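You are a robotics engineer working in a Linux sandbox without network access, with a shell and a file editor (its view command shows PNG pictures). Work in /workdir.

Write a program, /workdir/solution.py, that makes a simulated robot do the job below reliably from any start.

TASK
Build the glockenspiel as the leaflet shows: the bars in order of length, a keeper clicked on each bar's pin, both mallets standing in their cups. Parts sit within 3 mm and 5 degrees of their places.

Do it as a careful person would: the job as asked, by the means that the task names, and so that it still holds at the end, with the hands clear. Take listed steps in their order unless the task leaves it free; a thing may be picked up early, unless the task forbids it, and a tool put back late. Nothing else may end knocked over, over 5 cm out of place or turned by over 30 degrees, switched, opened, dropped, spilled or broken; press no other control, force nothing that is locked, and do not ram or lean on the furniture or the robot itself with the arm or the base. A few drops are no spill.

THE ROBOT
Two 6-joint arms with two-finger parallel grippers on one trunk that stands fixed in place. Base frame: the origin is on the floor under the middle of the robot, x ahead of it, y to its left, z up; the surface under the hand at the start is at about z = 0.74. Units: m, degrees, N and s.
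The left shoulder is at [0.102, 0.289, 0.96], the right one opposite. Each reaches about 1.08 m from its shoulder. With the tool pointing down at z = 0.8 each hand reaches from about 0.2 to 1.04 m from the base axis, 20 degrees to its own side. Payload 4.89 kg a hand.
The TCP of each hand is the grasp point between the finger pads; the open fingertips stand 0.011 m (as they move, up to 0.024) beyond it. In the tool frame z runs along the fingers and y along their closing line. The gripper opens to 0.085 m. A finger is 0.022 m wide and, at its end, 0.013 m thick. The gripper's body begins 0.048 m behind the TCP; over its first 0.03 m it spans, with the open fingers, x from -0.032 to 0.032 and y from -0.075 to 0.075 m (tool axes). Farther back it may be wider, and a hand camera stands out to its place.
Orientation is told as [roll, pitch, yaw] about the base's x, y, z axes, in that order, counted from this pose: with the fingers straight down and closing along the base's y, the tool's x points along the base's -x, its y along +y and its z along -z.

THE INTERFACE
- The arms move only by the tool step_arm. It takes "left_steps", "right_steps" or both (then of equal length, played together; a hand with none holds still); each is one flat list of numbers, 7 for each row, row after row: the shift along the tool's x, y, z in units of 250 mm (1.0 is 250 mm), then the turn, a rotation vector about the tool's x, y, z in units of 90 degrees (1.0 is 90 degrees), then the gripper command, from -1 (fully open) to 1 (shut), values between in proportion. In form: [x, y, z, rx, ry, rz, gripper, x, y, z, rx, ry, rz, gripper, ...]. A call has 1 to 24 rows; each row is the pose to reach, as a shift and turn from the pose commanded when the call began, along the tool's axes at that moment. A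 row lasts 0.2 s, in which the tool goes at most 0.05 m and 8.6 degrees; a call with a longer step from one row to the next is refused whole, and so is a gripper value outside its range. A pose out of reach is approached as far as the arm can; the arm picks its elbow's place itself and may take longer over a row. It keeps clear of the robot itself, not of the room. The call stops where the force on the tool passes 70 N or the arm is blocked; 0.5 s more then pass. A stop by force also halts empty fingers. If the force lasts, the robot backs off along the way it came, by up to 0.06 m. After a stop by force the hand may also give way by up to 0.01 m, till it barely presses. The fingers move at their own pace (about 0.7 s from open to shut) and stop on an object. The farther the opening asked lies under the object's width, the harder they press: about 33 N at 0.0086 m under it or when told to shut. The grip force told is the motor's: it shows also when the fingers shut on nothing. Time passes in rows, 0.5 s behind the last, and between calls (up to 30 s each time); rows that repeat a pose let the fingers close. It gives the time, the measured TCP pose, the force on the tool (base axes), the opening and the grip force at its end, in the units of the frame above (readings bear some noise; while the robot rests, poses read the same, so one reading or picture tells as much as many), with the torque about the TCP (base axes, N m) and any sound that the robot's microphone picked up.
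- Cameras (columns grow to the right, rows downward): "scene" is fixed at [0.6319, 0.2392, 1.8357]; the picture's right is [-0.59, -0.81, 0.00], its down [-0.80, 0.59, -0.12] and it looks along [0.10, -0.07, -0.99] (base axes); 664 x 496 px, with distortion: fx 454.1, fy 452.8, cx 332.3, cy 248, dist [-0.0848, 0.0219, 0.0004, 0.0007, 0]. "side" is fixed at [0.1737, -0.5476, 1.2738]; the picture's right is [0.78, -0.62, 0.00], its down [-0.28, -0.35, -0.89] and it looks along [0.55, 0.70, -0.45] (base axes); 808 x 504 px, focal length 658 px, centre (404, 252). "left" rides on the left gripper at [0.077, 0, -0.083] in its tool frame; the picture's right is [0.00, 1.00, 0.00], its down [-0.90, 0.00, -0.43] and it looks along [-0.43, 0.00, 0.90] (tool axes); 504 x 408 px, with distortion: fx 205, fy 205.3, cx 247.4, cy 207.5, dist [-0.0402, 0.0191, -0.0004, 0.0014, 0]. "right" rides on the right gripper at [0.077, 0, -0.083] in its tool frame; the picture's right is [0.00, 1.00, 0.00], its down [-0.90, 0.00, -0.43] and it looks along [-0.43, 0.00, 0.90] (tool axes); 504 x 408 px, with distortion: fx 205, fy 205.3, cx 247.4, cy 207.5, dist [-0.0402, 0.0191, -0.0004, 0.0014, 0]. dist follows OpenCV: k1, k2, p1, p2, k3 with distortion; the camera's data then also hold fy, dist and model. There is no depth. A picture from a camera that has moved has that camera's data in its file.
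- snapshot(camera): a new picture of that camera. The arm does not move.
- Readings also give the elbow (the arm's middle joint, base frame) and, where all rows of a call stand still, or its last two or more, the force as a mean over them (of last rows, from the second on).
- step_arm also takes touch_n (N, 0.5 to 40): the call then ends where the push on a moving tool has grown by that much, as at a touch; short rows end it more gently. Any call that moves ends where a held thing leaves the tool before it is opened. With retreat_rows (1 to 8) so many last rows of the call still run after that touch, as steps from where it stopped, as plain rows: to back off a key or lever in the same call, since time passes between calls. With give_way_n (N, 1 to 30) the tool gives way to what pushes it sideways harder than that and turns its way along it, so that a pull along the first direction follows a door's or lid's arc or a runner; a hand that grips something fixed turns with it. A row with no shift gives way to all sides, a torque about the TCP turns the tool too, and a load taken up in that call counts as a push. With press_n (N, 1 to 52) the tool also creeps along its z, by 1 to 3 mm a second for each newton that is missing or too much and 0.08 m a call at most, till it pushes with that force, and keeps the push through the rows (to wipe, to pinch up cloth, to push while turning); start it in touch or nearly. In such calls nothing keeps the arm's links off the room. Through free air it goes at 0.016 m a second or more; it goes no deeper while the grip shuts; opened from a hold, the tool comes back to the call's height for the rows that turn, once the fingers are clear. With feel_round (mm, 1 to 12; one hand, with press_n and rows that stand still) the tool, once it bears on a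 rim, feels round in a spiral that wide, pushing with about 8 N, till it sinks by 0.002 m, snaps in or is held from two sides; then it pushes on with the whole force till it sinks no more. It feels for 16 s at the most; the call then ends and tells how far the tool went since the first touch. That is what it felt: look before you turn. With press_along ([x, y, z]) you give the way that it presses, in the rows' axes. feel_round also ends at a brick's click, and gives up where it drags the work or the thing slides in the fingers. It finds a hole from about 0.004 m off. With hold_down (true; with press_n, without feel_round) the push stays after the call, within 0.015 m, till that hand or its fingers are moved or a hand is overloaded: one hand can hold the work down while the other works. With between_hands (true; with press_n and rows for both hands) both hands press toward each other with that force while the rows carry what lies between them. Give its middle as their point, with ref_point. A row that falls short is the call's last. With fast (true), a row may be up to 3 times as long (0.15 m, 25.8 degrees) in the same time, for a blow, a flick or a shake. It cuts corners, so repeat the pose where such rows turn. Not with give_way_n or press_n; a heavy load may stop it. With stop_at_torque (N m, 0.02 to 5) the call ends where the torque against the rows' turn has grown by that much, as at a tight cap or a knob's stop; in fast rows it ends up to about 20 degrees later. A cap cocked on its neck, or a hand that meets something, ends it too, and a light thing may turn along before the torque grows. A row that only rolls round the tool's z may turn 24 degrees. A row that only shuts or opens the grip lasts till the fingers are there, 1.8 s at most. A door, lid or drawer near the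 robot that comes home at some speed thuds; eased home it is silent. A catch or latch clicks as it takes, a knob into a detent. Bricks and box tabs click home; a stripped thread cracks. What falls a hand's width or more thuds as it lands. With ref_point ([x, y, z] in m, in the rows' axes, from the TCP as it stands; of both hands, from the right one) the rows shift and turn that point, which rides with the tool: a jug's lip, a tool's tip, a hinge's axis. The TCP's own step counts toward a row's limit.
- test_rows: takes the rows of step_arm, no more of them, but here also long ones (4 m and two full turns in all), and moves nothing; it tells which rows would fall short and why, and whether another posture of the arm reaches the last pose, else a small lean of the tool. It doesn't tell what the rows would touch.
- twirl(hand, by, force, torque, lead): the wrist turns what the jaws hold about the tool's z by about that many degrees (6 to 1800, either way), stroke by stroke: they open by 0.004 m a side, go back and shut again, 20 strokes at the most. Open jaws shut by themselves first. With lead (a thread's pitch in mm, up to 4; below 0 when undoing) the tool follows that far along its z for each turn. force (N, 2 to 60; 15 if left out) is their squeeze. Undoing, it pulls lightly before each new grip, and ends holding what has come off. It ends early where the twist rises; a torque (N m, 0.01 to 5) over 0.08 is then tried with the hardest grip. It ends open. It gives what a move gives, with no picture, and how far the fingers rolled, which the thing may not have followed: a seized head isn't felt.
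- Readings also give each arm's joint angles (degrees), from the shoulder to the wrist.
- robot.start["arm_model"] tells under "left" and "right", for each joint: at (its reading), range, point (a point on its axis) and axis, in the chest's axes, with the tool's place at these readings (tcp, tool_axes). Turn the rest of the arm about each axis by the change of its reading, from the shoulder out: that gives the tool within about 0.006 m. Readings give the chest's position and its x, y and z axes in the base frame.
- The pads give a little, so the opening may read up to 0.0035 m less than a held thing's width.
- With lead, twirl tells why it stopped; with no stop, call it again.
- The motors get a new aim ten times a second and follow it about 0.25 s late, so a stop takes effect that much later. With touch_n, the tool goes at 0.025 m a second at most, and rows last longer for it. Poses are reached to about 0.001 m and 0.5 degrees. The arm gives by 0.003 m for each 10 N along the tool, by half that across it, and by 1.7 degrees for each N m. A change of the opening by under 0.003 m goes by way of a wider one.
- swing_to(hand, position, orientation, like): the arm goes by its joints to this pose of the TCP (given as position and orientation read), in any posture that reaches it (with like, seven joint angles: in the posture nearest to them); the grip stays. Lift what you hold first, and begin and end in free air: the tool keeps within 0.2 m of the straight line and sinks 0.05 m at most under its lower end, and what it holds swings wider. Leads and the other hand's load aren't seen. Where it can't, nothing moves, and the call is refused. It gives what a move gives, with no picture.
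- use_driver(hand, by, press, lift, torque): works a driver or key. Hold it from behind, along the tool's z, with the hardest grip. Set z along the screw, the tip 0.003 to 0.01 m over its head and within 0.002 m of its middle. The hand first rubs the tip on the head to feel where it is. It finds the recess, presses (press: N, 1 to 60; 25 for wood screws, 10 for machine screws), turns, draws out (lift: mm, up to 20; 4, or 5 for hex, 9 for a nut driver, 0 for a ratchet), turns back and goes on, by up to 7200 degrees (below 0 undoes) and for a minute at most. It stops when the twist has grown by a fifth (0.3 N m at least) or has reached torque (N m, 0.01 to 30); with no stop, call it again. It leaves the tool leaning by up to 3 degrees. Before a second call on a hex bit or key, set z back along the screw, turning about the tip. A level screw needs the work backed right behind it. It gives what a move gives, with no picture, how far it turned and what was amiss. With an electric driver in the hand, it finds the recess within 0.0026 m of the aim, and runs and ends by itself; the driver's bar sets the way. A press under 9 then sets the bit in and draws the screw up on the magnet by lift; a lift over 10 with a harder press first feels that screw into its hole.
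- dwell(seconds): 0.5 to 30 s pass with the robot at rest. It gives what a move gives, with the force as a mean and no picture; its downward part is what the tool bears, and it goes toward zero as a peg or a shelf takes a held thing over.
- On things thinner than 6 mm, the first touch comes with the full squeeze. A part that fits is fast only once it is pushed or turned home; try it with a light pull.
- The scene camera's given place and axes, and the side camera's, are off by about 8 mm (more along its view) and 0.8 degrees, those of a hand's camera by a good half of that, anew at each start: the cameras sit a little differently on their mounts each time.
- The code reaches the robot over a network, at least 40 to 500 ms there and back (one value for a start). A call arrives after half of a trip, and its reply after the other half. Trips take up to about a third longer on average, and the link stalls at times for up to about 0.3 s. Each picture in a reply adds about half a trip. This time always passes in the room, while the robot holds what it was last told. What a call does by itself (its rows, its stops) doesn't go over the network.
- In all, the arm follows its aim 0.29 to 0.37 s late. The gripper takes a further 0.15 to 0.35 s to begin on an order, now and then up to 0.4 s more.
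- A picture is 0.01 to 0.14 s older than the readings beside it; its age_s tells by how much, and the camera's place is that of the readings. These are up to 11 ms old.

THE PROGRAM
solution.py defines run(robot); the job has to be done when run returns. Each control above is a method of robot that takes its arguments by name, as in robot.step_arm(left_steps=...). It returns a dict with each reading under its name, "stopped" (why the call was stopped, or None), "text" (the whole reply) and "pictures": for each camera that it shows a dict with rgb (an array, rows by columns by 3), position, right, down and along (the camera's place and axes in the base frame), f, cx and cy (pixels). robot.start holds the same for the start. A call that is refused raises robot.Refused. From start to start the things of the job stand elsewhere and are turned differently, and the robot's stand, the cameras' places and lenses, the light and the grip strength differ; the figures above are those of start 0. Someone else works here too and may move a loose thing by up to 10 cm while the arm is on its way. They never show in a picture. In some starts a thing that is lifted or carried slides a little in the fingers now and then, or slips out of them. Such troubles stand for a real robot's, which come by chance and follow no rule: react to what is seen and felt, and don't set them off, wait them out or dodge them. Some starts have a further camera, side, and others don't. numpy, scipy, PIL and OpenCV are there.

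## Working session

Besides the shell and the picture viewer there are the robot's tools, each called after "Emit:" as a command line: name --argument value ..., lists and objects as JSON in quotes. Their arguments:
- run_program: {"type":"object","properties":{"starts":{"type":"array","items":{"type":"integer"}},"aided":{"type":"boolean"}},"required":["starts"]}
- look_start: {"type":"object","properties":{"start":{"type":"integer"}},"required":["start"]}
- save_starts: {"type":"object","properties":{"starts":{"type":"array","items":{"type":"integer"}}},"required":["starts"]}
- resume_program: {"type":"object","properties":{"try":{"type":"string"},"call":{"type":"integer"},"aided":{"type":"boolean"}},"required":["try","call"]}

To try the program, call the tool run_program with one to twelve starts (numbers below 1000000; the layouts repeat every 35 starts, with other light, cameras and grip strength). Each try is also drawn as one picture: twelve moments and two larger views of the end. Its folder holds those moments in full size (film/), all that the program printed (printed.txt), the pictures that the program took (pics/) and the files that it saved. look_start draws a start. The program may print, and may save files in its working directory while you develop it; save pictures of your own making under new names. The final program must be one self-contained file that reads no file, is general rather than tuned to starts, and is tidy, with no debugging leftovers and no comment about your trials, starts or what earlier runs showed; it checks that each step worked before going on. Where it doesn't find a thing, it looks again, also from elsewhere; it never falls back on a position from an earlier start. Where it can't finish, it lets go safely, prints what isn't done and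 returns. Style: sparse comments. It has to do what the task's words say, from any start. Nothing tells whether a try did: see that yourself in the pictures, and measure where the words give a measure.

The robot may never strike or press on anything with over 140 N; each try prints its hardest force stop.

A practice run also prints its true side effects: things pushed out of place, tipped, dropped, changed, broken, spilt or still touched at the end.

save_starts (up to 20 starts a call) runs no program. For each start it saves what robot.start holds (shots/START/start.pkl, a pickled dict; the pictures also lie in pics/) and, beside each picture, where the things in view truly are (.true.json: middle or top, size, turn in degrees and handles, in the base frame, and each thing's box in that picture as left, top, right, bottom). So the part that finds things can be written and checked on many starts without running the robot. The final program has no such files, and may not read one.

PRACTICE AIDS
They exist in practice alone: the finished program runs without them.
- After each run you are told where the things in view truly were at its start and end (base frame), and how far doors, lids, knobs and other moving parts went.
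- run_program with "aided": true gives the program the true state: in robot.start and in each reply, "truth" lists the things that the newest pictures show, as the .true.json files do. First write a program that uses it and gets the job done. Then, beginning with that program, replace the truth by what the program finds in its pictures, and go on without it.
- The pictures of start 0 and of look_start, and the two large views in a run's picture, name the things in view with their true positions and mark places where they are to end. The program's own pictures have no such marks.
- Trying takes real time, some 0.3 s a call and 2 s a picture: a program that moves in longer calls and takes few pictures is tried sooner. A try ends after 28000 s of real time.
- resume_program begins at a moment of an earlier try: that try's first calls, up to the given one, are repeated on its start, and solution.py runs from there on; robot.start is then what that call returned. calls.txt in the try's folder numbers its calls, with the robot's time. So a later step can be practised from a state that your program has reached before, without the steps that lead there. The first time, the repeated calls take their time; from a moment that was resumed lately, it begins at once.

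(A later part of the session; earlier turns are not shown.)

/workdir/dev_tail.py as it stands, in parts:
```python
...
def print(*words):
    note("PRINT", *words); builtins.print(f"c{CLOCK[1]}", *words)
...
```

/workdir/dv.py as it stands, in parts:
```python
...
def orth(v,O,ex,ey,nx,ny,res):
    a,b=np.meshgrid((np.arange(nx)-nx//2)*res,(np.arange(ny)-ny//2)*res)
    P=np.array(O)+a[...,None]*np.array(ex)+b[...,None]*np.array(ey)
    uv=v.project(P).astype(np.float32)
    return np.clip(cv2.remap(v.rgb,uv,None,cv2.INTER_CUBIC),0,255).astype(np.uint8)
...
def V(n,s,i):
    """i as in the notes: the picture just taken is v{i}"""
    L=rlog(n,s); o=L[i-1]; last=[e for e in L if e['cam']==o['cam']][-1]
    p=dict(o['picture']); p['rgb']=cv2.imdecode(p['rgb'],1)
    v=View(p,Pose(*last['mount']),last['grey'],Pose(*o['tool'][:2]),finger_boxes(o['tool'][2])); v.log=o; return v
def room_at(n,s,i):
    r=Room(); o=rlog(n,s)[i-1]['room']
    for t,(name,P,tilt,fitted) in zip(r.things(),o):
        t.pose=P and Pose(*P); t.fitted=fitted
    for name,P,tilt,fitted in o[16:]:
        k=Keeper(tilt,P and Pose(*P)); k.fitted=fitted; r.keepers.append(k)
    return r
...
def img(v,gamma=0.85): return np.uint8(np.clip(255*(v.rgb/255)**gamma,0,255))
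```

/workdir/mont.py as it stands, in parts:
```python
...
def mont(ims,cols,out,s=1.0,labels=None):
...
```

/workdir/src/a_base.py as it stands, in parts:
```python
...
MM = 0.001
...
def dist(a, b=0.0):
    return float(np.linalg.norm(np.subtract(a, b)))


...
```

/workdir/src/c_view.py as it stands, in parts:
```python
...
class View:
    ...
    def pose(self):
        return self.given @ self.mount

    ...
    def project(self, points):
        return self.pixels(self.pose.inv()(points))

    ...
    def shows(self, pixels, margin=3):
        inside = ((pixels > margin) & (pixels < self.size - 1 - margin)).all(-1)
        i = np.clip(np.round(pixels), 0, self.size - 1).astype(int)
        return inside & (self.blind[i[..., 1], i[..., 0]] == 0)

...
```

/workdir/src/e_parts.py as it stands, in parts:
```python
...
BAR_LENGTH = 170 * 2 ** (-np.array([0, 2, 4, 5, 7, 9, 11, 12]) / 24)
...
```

View /workdir/start0/pics/000_scene.png

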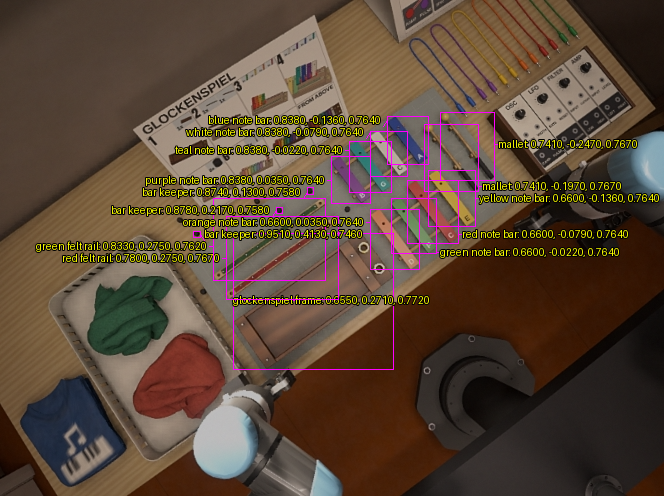

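```bash
cd /workdir && for s in 32 1 27 34 16; do echo "== $s"; grep -v "^chest\|^stopped in" runs/016_start$s/notes.txt | grep -i "plan\|STOP\|PRINT\|found\|held\|heard" | cut -c1-200 | grep -v " held " | tail -32; done
```

```text
== 32
c35 t84 v16 plan red rail left 0 <[  0.  -41.4  28.3] [90. 10.  0.]>
c49 t120 v19 plan green rail left 0 <[  0.  -41.4  28.3] [90. 10.  0.]>
c62 t147 v22 plan red bar left 0 <[ 0.   0.  19.3] [0. 0. 0.]>
c68 t160 v23 PRINT lay_bar: the red bar slipped out
c81 t185 v29 found red bar True <[657.9 -22.5 758.3] [ 0.   0.6 -0.3]>
c81 t185 v29 PRINT lay_bar: no hand gets the red bar to its place
c81 t185 v29 PRINT lay_bar: no hand gets the red bar to its place
c81 t185 v29 PRINT lay_bar: no hand gets the red bar to its place
c81 t185 v29 PRINT lay_bar: no hand gets the red bar to its place
c81 t185 v29 PRINT lay_bar 0 is not done
== 1
c34 t74 v16 plan red rail left 0 <[ 0.  41.4 28.3] [-90.  10.   0.]>
c36 t91 v17 PRINT mount_rail: the red rail is not where it was
c44 t106 v21 found red rail False <[776.1 143.8 752. ] [-0.2  0.   0. ]>
c44 t106 v21 plan red rail left 0 <[  0.  -41.4  28.3] [90. 10.  0.]>
c57 t131 v24 plan green rail left 0 <[  0.  -41.4  28.3] [90. 10.  0.]>
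c70 t156 v27 plan red bar left 0 <[ 0.   0.  19.3] [0. 0. 0.]>
c82 t177 v30 plan orange bar left 0 <[ 0.   0.  19.3] [0. 0. 0.]>
c94 t198 v33 plan yellow bar left 0 <[ 0.   0.  19.3] [0. 0. 0.]>
c106 t220 v36 plan green bar left 0 <[ 0.   0.  19.3] [0. 0. 0.]>
c118 t239 v39 plan teal bar right 4 <[ 0.   0.  19.3] [0. 0. 0.]>
c131 t263 v42 plan blue bar right 0 <[ 0.   0.  19.3] [0. 0. 0.]>
c145 t287 v45 plan purple bar right 0 <[ 0.   0.  19.3] [0. 0. 0.]>
c157 t307 v48 PRINT lay_bar: no hand gets the white bar to its place
c157 t307 v48 PRINT lay_bar: no hand gets the white bar to its place
c157 t307 v48 PRINT lay_bar: no hand gets the white bar to its place
c157 t307 v48 PRINT lay_bar: no hand gets the white bar to its place
c157 t307 v48 PRINT lay_bar: no hand gets the white bar to its place
c157 t307 v48 PRINT lay_bar 7 is not done
== 27
c34 t84 v16 plan red rail left 0 <[  0.  -41.4  28.3] [90. 10.  0.]>
c50 t129 v20 plan green rail left 0 <[  0.  -41.4  28.3] [90. 10.  0.]>
c63 t157 v23 plan red bar left 0 <[ 0.   0.  19.3] [0. 0. 0.]>
c75 t180 v26 plan orange bar left 0 <[ 0.   0.  19.3] [0. 0. 0.]>
c88 t204 v29 plan yellow bar left 0 <[ 0.   0.  19.3] [0. 0. 0.]>
c100 t228 v32 plan green bar left 0 <[ 0.   0.  19.3] [0. 0. 0.]>
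c106 t241 v33 PRINT lay_bar: the green bar slipped out
c114 t255 v37 found green bar False <[658.6 -18.2 767. ] [0.5 0.  0. ]>
c114 t255 v37 plan green bar left 0 <[ 0.   0.  19.3] [0. 0. 0.]>
c126 t277 v40 plan teal bar left 0 <[ 0.   0.  19.3] [0. 0. 0.]>
c132 t291 v41 PRINT lay_bar: the teal bar slipped out
c140 t307 v45 found teal bar False <[758.4  98.5 767. ] [7.7 0.  0. ]>
c140 t307 v45 plan teal bar left 3.75 <[15.   0.  19.3] [0. 0. 0.]>
c142 t310 v46 PRINT lay_bar: the teal bar is not where it was
c142 t310 v46 PRINT lay_bar: no camera gets to see the place
c142 t310 v46 PRINT lay_bar: no camera gets to see the place
c142 t310 v46 PRINT lay_bar: no camera gets to see the place
c142 t310 v46 PRINT lay_bar 4 is not done
== 34
c35 t84 v16 plan red rail left 0 <[ 0.  41.4 28.3] [-90.  10.   0.]>
c41 t107 v17 PRINT mount_rail: the red rail slipped out
c49 t122 v21 found red rail False <[826.5 386.4 752. ] [-179.6    0.     0. ]>
c49 t122 v21 plan red rail left 0 <[ 0.  41.4 28.3] [-90.  10.   0.]>
c62 t147 v24 plan green rail left 0 <[  0.  -41.4  28.3] [90. 10.  0.]>
c75 t174 v27 plan red bar left 0 <[ 0.   0.  19.3] [0. 0. 0.]>
c81 t189 v28 PRINT lay_bar: the red bar slipped out
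c89 t205 v32 found red bar True <[715.4 237.  800.4] [-1.2  0.5 -0.3]>
c89 t205 v32 plan red bar left 3.75 <[-15.    0.   19.3] [0. 0. 0.]>
c103 t229 v35 plan orange bar left 0 <[ 0.   0.  19.3] [0. 0. 0.]>
c117 t254 v38 plan yellow bar left 0 <[ 0.   0.  19.3] [0. 0. 0.]>
c123 t268 v39 PRINT lay_bar: the yellow bar slipped out
c131 t283 v43 found yellow bar False <[707.4 -38.  767. ] [-0.6  0.   0. ]>
c131 t283 v43 plan yellow bar left 0 <[ 0.   0.  19.3] [0. 0. 0.]>
c137 t296 v44 PRINT lay_bar: the yellow bar slipped out
c145 t312 v48 found yellow bar True <[705.4 242.1 800.8] [ 8.7 -0.3  5.2]>
c145 t312 v48 plan yellow bar left 0 <[ 0.   0.  19.3] [0. 0. 0.]>
c157 t333 v51 plan green bar left 0 <[ 0.   0.  19.3] [0. 0. 0.]>
c171 t357 v54 plan teal bar left 0 <[ 0.   0.  19.3] [0. 0. 0.]>
c177 t370 v55 PRINT lay_bar: the teal bar slipped out
c177 t370 v55 PRINT lay_bar: no camera gets to see the place
c177 t370 v55 PRINT lay_bar: no camera gets to see the place
c177 t370 v55 PRINT lay_bar: no camera gets to see the place
c177 t370 v55 PRINT lay_bar: no camera gets to see the place
c177 t370 v55 PRINT lay_bar 4 is not done
== 16
c35 t81 v16 plan red rail left 0 <[  0.  -41.4  28.3] [90. 10.  0.]>
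c51 t128 v19 plan green rail left 0 <[  0.  -41.4  28.3] [90. 10.  0.]>
c64 t154 v22 plan red bar left 0 <[ 0.   0.  19.3] [0. 0. 0.]>
c77 t177 v25 plan orange bar left 0 <[ 0.   0.  19.3] [0. 0. 0.]>
c91 t199 v28 plan yellow bar left 0 <[ 0.   0.  19.3] [0. 0. 0.]>
c104 t223 v31 plan green bar left 0 <[ 0.   0.  19.3] [0. 0. 0.]>
c117 t246 v34 plan teal bar right 4 <[ 0.   0.  19.3] [0. 0. 0.]>
c132 t273 v37 plan blue bar right 0 <[ 0.   0.  19.3] [0. 0. 0.]>
c144 t295 v40 plan purple bar right 2.434 <[ 0.   0.  19.3] [0. 0. 0.]>
c158 t317 v43 plan white bar right 0 <[ 0.   0.  19.3] [0. 0. 0.]>
c176 t353 v48 plan keeper left 0.1667 <[873.6 117.3 778.8] [0. 0. 0.]> <[707.5 327.2 830.8] [90.  0.  0.]>
c203 t407 v59 PRINT click_keeper: the frame is not to be seen
```

```bash
cd /workdir && for s in 32 1 27 34 16 8; do echo "== $s"; grep " held " runs/016_start$s/notes.txt | grep -v STOP | cut -c1-260; done; head -30 runs/016_start34/calls.txt | cut -c1-200
```

```text
== 32
c42 t108 v18 held [[0.7684 0.5793 92 [ 0.08 -0.01  0.  ] [0.   0.02 0.01]] [0.843 0.614 95 [-0.83 -0.07  2.2 ] [0.01 1.42 0.02]]]
c56 t135 v21 held [[0.8166 0.5303 91 [ 0.07 -0.04 -0.01] [0.   0.03 0.  ]] [0.8047 0.5978 91 [-0.75 -0.1   2.45] [0.   1.44 0.04]]]
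== 1
c51 t119 v23 held [[0.7972 0.5819 98 [-0.26  0.13  0.01] [-0.    0.01  0.14]] [0.8176 0.5822 99 [-0.96  0.03  2.23] [0.01 1.21 0.19]]]
c64 t144 v26 held [[0.7208 0.5256 93 [-0.58  0.21  0.02] [-0.    0.01  0.  ]] [0.7399 0.5915 94 [-1.37  0.2   3.09] [-0.01  1.48  0.  ]]]
c77 t170 v29 held [[0.9385 0.7361 62 [ 0.06  0.09 -0.04] [-0.   -0.03 -0.16]] [0.9231 0.773 62 [-0.84  0.11  0.29] [-0.01  0.27 -0.2 ]]]
c89 t190 v32 held [[0.9459 0.7567 71 [-0.2   0.15 -0.04] [-0.    0.02 -0.2 ]] [0.9589 0.8257 70 [-0.89  0.16 -0.01] [-0.01  0.38 -0.23]]]
c101 t213 v35 held [[0.9589 0.7785 70 [-0.23 -0.1   0.08] [0.   0.08 0.1 ]] [0.9589 0.813 70 [-0.37 -0.1  -0.1 ] [0.01 0.35 0.11]]]
c113 t233 v38 held [[0.9444 0.8015 69 [-0.63  0.21  0.18] [-0.    0.09  0.12]] [0.9531 0.8477 61 [-0.65  0.21  0.16] [-0.01  0.2   0.13]]]
c126 t256 v41 held [[0.9385 0.7514 62 [-0.2  -0.15 -0.01] [0.   0.02 0.16]] [0.9385 0.7718 62 [-0.65 -0.16 -0.01] [0.01 0.26 0.17]]]
c138 t278 v44 held [[0.9538 0.7967 62 [-0.06  0.17 -0.01] [-0.01  0.03  0.13]] [0.9538 0.8145 62 [-0.23  0.18 -0.14] [-0.01  0.25  0.14]]]
c152 t300 v47 held [[0.9531 0.8489 61 [0.01 0.2  0.01] [-0.01  0.01  0.07]] [0.9531 0.851 61 [-0.17  0.2   0.04] [-0.01  0.1   0.06]]]
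== 27
c42 t115 v18 held [[0.7419 0.5174 90 [ 0.09 -0.09  0.01] [ 0.    0.01 -0.08]] [0.8063 0.6065 92 [-0.83  0.06  3.04] [ 0.    1.64 -0.18]]]
c44 t117 v19 held [[0.8646 0.6249 91 [-0.14  0.01  0.01] [ 0.    0.01 -0.05]] [0.8579 0.6446 91 [-0.67 -0.01  1.81] [ 0.01  0.93 -0.04]]]
c57 t145 v22 held [[0.7191 0.5312 86 [ 0.13 -0.06  0.02] [0.   0.01 0.07]] [0.7836 0.5698 88 [-0.65 -0.11  2.81] [0.   1.43 0.1 ]]]
c70 t173 v25 held [[0.8772 0.7074 54 [ 0.12  0.09 -0.1 ] [-0.   -0.04  0.05]] [0.8772 0.7421 54 [ 0.26  0.1  -0.21] [-0.   -0.3   0.05]]]
c82 t195 v28 held [[0.8814 0.7173 56 [ 0.11  0.19 -0.06] [-0.   -0.01  0.02]] [0.8983 0.7403 56 [-0.56  0.19  0.06] [-0.01  0.33  0.  ]]]
c95 t220 v31 held [[0.8393 0.6156 53 [ 0.16  0.3  -0.15] [-0.01 -0.03  0.03]] [0.8947 0.7459 54 [ 0.17  0.35 -0.89] [-0.02  0.26  0.04]]]
c121 t269 v39 held [[0.8814 0.7525 56 [-0.21  0.12  0.  ] [-0.    0.01  0.02]] [0.8814 0.7667 56 [-0.29  0.12 -0.16] [-0.01  0.26  0.01]]]
== 34
c56 t134 v23 held [[0.7977 0.6029 107 [ 0.1  -0.03  0.02] [ 0.01  0.01 -0.15]] [0.8063 0.5941 111 [-0.23 -0.06  1.29] [ 0.02  0.61 -0.13]]]
c69 t162 v26 held [[0.7005 0.5002 103 [-0.15  0.11  0.03] [-0.    0.01  0.06]] [0.7554 0.5574 108 [-0.94  0.13  3.59] [-0.01  1.56  0.04]]]
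c96 t219 v34 held [[0.9242 0.6963 63 [-0.    0.01  0.04] [-0.   -0.01 -0.12]] [0.9242 0.7381 63 [-0.83 -0.04  0.9 ] [-0.   -0.23 -0.18]]]
c110 t244 v37 held [[0.9595 0.7577 71 [-0.14  0.1   0.06] [-0.    0.07  0.04]] [0.9595 0.7781 71 [-0.23  0.1  -0.12] [-0.01  0.28  0.04]]]
c152 t325 v50 held [[0.8493 0.6727 70 [0.3  0.3  0.01] [-0.01 -0.    0.05]] [0.9589 0.7847 70 [ 1.54  0.31 -0.52] [-0.02 -0.27  0.03]]]
c164 t347 v53 held [[0.9531 0.7456 61 [0.12 0.17 0.05] [-0.    0.08  0.01]] [0.9531 0.8451 61 [-0.8   0.18  0.13] [-0.01  0.58  0.01]]]
== 16
c42 t103 v18 held [[0.8835 0.6671 93 [-0.26 -0.09  0.03] [0.   0.01 0.16]] [0.8789 0.6801 94 [-0.85 -0.02  1.62] [-0.01  1.03  0.12]]]
stopped in row 2 (left hand): it sank and bears again, or is held from two sides; the commanded pose is now the measured one
c58 t142 v21 held [[0.8333 0.589 87 [-0.24  0.09  0.02] [-0.    0.   -0.03]] [0.8387 0.6289 90 [-0.74  0.12  1.39] [-0.01  0.83 -0.05]]]
c72 t170 v24 held [[0.9342 0.7208 73 [-0.02 -0.3   0.18] [ 0.01  0.08 -0.04]] [0.9342 0.7657 73 [-0.19 -0.33  0.13] [ 0.01  0.31 -0.07]]]
c84 t190 v27 held [[0.9595 0.7994 71 [-0.29 -0.19  0.12] [0.01 0.04 0.02]] [0.9459 0.8126 71 [-0.33 -0.19  0.17] [0.02 0.08 0.02]]]
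c98 t215 v30 held [[0.9324 0.7595 71 [-0.7  -0.52 -0.07] [ 0.01 -0.04 -0.17]] [0.9324 0.7685 71 [-0.71 -0.53 -0.13] [ 0.03 -0.03 -0.17]]]
c111 t237 v33 held [[0.9583 0.8141 69 [-0.22 -0.28  0.06] [0.01 0.02 0.07]] [0.9583 0.8207 69 [-0.23 -0.28  0.09] [0.02 0.03 0.07]]]
c125 t264 v36 held [[0.8462 0.6184 62 [-0.47  0.05 -0.03] [-0.    0.04  0.03]] [0.9531 0.7232 61 [-0.83  0.04 -0.82] [-0.    0.87  0.01]]]
c139 t288 v39 held [[0.8154 0.5624 62 [-0.04 -0.1   0.01] [0.   0.06 0.02]] [0.9375 0.7102 61 [-1.61 -0.14 -0.12] [ 0.01  1.13 -0.01]]]
c151 t308 v42 held [[0.9048 0.6651 60 [-0.18 -0.31 -0.03] [ 0.01  0.03 -0.03]] [0.9365 0.7571 60 [-1.26 -0.33 -0.32] [ 0.02  0.92 -0.03]]]
c165 t330 v45 held [[0.786 0.6676 60 [-0.32 -0.2  -0.07] [0.   0.   0.14]] [0.8672 0.7784 59 [ 0.42 -0.26 -1.3 ] [0.01 0.57 0.06]]]
== 8
c42 t104 v18 held [[0.726 0.53 95 [-0.6  -0.01  0.02] [ 0.   -0.01 -0.09]] [0.8255 0.6021 96 [-1.55 -0.07  1.99] [ 0.01  1.36 -0.04]]]
c57 t130 v21 held [[0.7193 0.4813 90 [-0.2   0.05  0.01] [-0.    0.02 -0.07]] [0.7642 0.6063 93 [-1.22 -0.11  2.8 ] [0.   1.64 0.03]]]
c59 t132 v22 held [[0.7758 0.6109 92 [-0.42 -0.18  0.03] [ 0.   -0.01  0.03]] [0.7549 0.6204 93 [-0.68 -0.22  1.74] [0.01 0.62 0.04]]]
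c72 t157 v25 held [[0.9538 0.6906 62 [-0.21 -0.08 -0.17] [ 0.   -0.04  0.02]] [0.9385 0.7406 62 [-0.18 -0.09 -0.42] [ 0.   -0.04  0.03]]]
c86 t180 v28 held [[0.9062 0.7061 61 [-0.38 -0.1   0.02] [ 0.    0.02 -0.21]] [0.9077 0.7187 62 [-0.62 -0.08 -0.28] [ 0.    0.54 -0.23]]]
c98 t201 v31 held [[0.9306 0.7231 69 [0.   0.12 0.01] [-0.    0.05 -0.03]] [0.9306 0.7591 69 [-0.14  0.15 -0.4 ] [-0.01  0.45 -0.01]]]
c111 t223 v34 held [[0.8571 0.6441 67 [-0.3   0.18 -0.12] [-0.01 -0.05  0.01]] [0.9429 0.7579 67 [-1.03  0.22 -0.29] [-0.02  0.38  0.07]]]
c124 t244 v37 held [[0.9571 0.7296 67 [0.11 0.14 0.05] [-0.01  0.09 -0.35]] [0.9571 0.7916 67 [ 0.14  0.19 -0.42] [-0.03  0.48 -0.35]]]
c139 t271 v40 held [[0.9296 0.7348 68 [-0.01  0.13 -0.19] [-0.   -0.08  0.04]] [0.9571 0.8326 67 [ 0.16  0.13 -1.05] [-0.01  0.3   0.03]]]
c152 t291 v43 held [[0.9577 0.87 68 [ 0.41 -0.11  0.02] [ 0.    0.03 -0.03]] [0.9577 0.8746 68 [ 0.43 -0.11 -0.11] [ 0.01  0.13 -0.03]]]
c165 t312 v46 held [[0.8976 0.7331 59 [ 0.27  0.07 -0.03] [-0.    0.    0.04]] [0.9084 0.7728 59 [ 1.11  0.07 -0.7 ] [-0.   -0.02  0.05]]]
stopped in row 2 (left hand): it sank and bears again, or is held from two sides; the commanded pose is now the measured one
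1 2.3 s step_arm
2 4.8 s step_arm
3 5.2 s snapshot
4 7.7 s step_arm
5 8.1 s snapshot
6 11.1 s step_arm
7 11.5 s snapshot
8 14.1 s step_arm
9 14.5 s snapshot
10 23.5 s step_arm
11 23.9 s snapshot
12 27.4 s step_arm
13 27.8 s snapshot
14 31.1 s step_arm
15 31.4 s snapshot
16 37.5 s step_arm
17 39.2 s step_arm
18 39.6 s snapshot
19 51.2 s step_arm
20 54.6 s step_arm
21 55.0 s snapshot
22 57.6 s step_arm
23 58.0 s snapshot
24 61.0 s step_arm
25 61.4 s snapshot
26 63.9 s step_arm
27 64.3 s snapshot
28 69.2 s step_arm
29 69.5 s snapshot
30 73.2 s step_arm
```

```bash
cd /workdir && cat > t.py <<'E'
from dv import *
ims=[img(V(16,32,i)) for i in (23,28,29)]+[img(V(16,27,i)) for i in (44,46)]+[img(V(16,34,i)) for i in (48,)]
mont(ims,3,'my/a.png',1.0)
E
python3 t.py; cat mont.py
```

```text
import sys,cv2,pickle,numpy as np
def mont(ims,cols,out,s=1.0,labels=None):
    L=[]
    for i,im in enumerate(ims):
        im=cv2.resize(im,None,fx=s,fy=s,interpolation=cv2.INTER_CUBIC if s>1 else cv2.INTER_AREA).copy()
        if labels is not None: cv2.putText(im,str(labels[i]),(3,16),0,0.55,(255,255,0),1)
        L.append(im)
    h=max(i.shape[0] for i in L); w=max(i.shape[1] for i in L)
    L=[np.pad(i,((0,h-i.shape[0]),(0,w-i.shape[1]),(0,0))) for i in L]
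    while len(L)%cols: L.append(L[0]*0)
    cv2.imwrite(out,cv2.cvtColor(np.vstack([np.hstack(L[i:i+cols]) for i in range(0,len(L),cols)]),cv2.COLOR_RGB2BGR))
def pics(run): return [o['pictures'][o['cam']]|{'tag':o['tag']} for o in pickle.load(open(f'/workdir/runs/{run}/log.pkl','rb'))]
```

View /workdir/my/a.png

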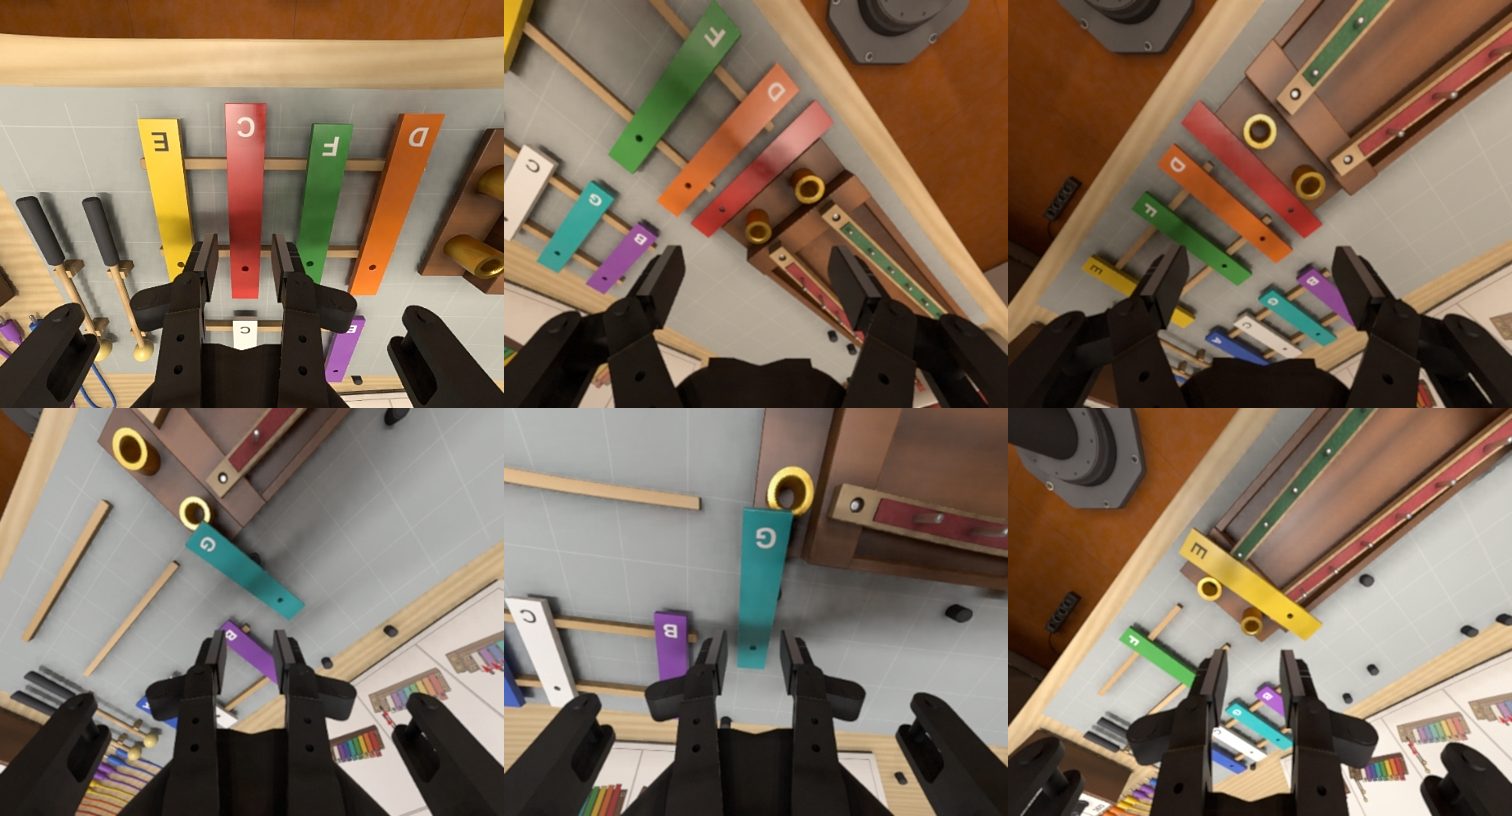

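```bash
cd /workdir && cat > t.py <<'E'
from dv import *
ims=[]
for s,i in ((1,16),(16,16)):
    r=room_at(16,s,17)
    vs=[V(16,s,k) for k in range(1,17)]
    for b in r.bars:
        k=r.bars.index(b); half=BAR_LENGTH[k]/2*MM
        v=max(vs,key=lambda v:v.shows(v.project(b.pose([[-half,0,0],[half,0,0]]))).all()/dist(v.pose.p,b.pose.p))
        im=orth(v,b.pose([-half+0.02,0,0]),b.pose.R[:,1],b.pose.R[:,0],120,180,0.25*MM)
        ims.append(im)
mont(ims,8,'my/a.png',1.0)
v=V(16,27,46); r=room_at(16,27,17)
print([ (b.name,b.pose) for b in r.bars])
v=V(16,27,44)
im=orth(v,[0.66,-0.05,0.761],[0,-1,0],[-1,0,0],960,400,0.333*MM)
a=cv2.imread('my/a.png'); cv2.imwrite('my/a.png',np.vstack([a,im[...,::-1]]))
E
python3 t.py
```

```text
[('red bar', <[658.9 -80.2 767. ] [0.1 0.  0. ]>), ('orange bar', <[659.   34.2 767. ] [-0.1  0.   0. ]>), ('yellow bar', <[ 659.  -137.2  767. ] [0. 0. 0.]>), ('green bar', <[659.  -23.2 767. ] [0.1 0.  0. ]>), ('teal bar', <[837.2 -23.1 767. ] [0. 0. 0.]>), ('blue bar', <[ 836.9 -137.3  767. ] [0.1 0.  0. ]>), ('purple bar', <[837.1  33.9 767. ] [-0.1  0.   0. ]>), ('white bar', <[837.1 -80.1 767. ] [-0.1  0.   0. ]>)]
```

View /workdir/my/a.png

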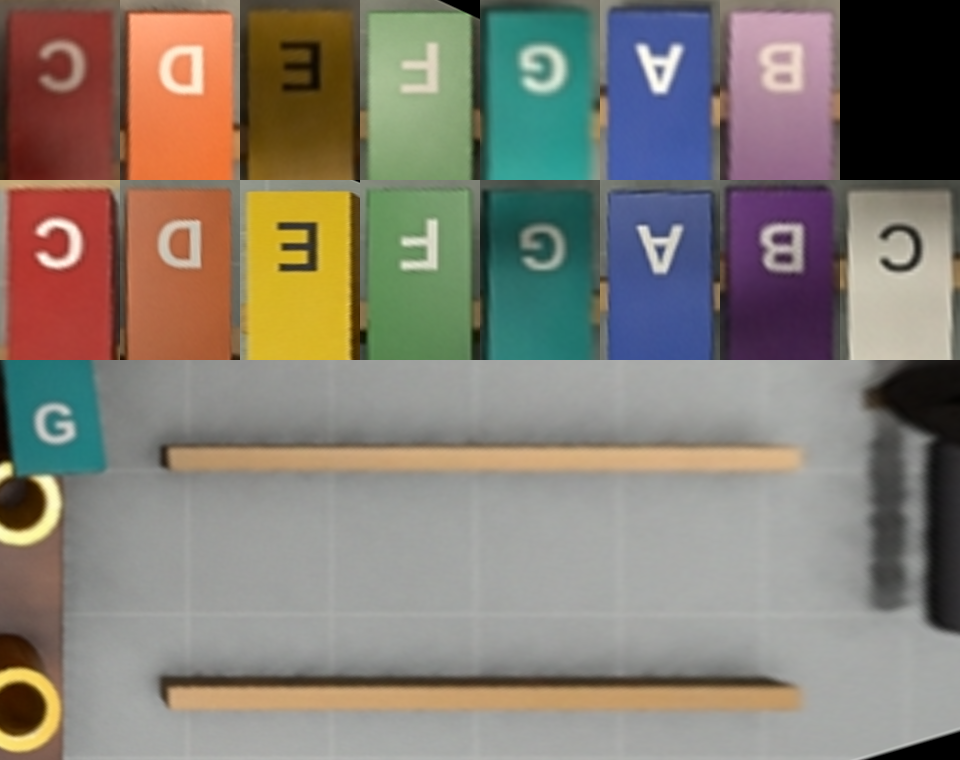

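```bash
cd /workdir && head -4 runs/016_start1/notes.txt | cut -c1-300; cat > t.py <<'E'
from dv import *
r=room_at(16,1,17)
print([ (b.name,b.pose) for b in r.bars+[r.leaflet,r.mat]])
vs=[V(16,1,k) for k in range(1,17)]
mont([img(v) for v in vs[:4]+vs[8:12]],4,'my/a.png',0.6)
E
python3 t.py
```

```text
c17 t34 v8 calibrated right [38 0.1272 [0. 0. 0. 0. 0. 0.]] [ 0. -0.  0.]
c34 t74 v16 calibrated left [35 0.1412 [0. 0. 0. 0. 0. 0.]] [ 0. -0. -0.]
c34 t74 v16 survey [[mat 1.25] [basket 1.22]] 7
c34 t74 v16 plan red rail left 0 <[ 0.  41.4 28.3] [-90.  10.   0.]>
[('red bar', <[ 660.2 -180.2  767. ] [-0.  0.  0.]>), ('orange bar', <[660.2 -66.1 767. ] [0. 0. 0.]>), ('yellow bar', <[ 660.1 -237.2  767. ] [-0.  0.  0.]>), ('green bar', <[ 660.2 -123.2  767. ] [-0.  0.  0.]>), ('teal bar', <[ 838.3 -123.1  767. ] [0. 0. 0.]>), ('blue bar', <[ 838.2 -237.   767. ] [-0.1  0.   0. ]>), ('purple bar', <[838.4 -66.  767. ] [0. 0. 0.]>), ('white bar', <[ 765.  -648.2  767. ] [-90.1   0.    0. ]>), ('leaflet', <[1009.9   88.1  740. ] [-2.1  0.   0. ]>), ('mat', <[740.3 -65.5 752. ] [-0.  0.  0.]>)]
```

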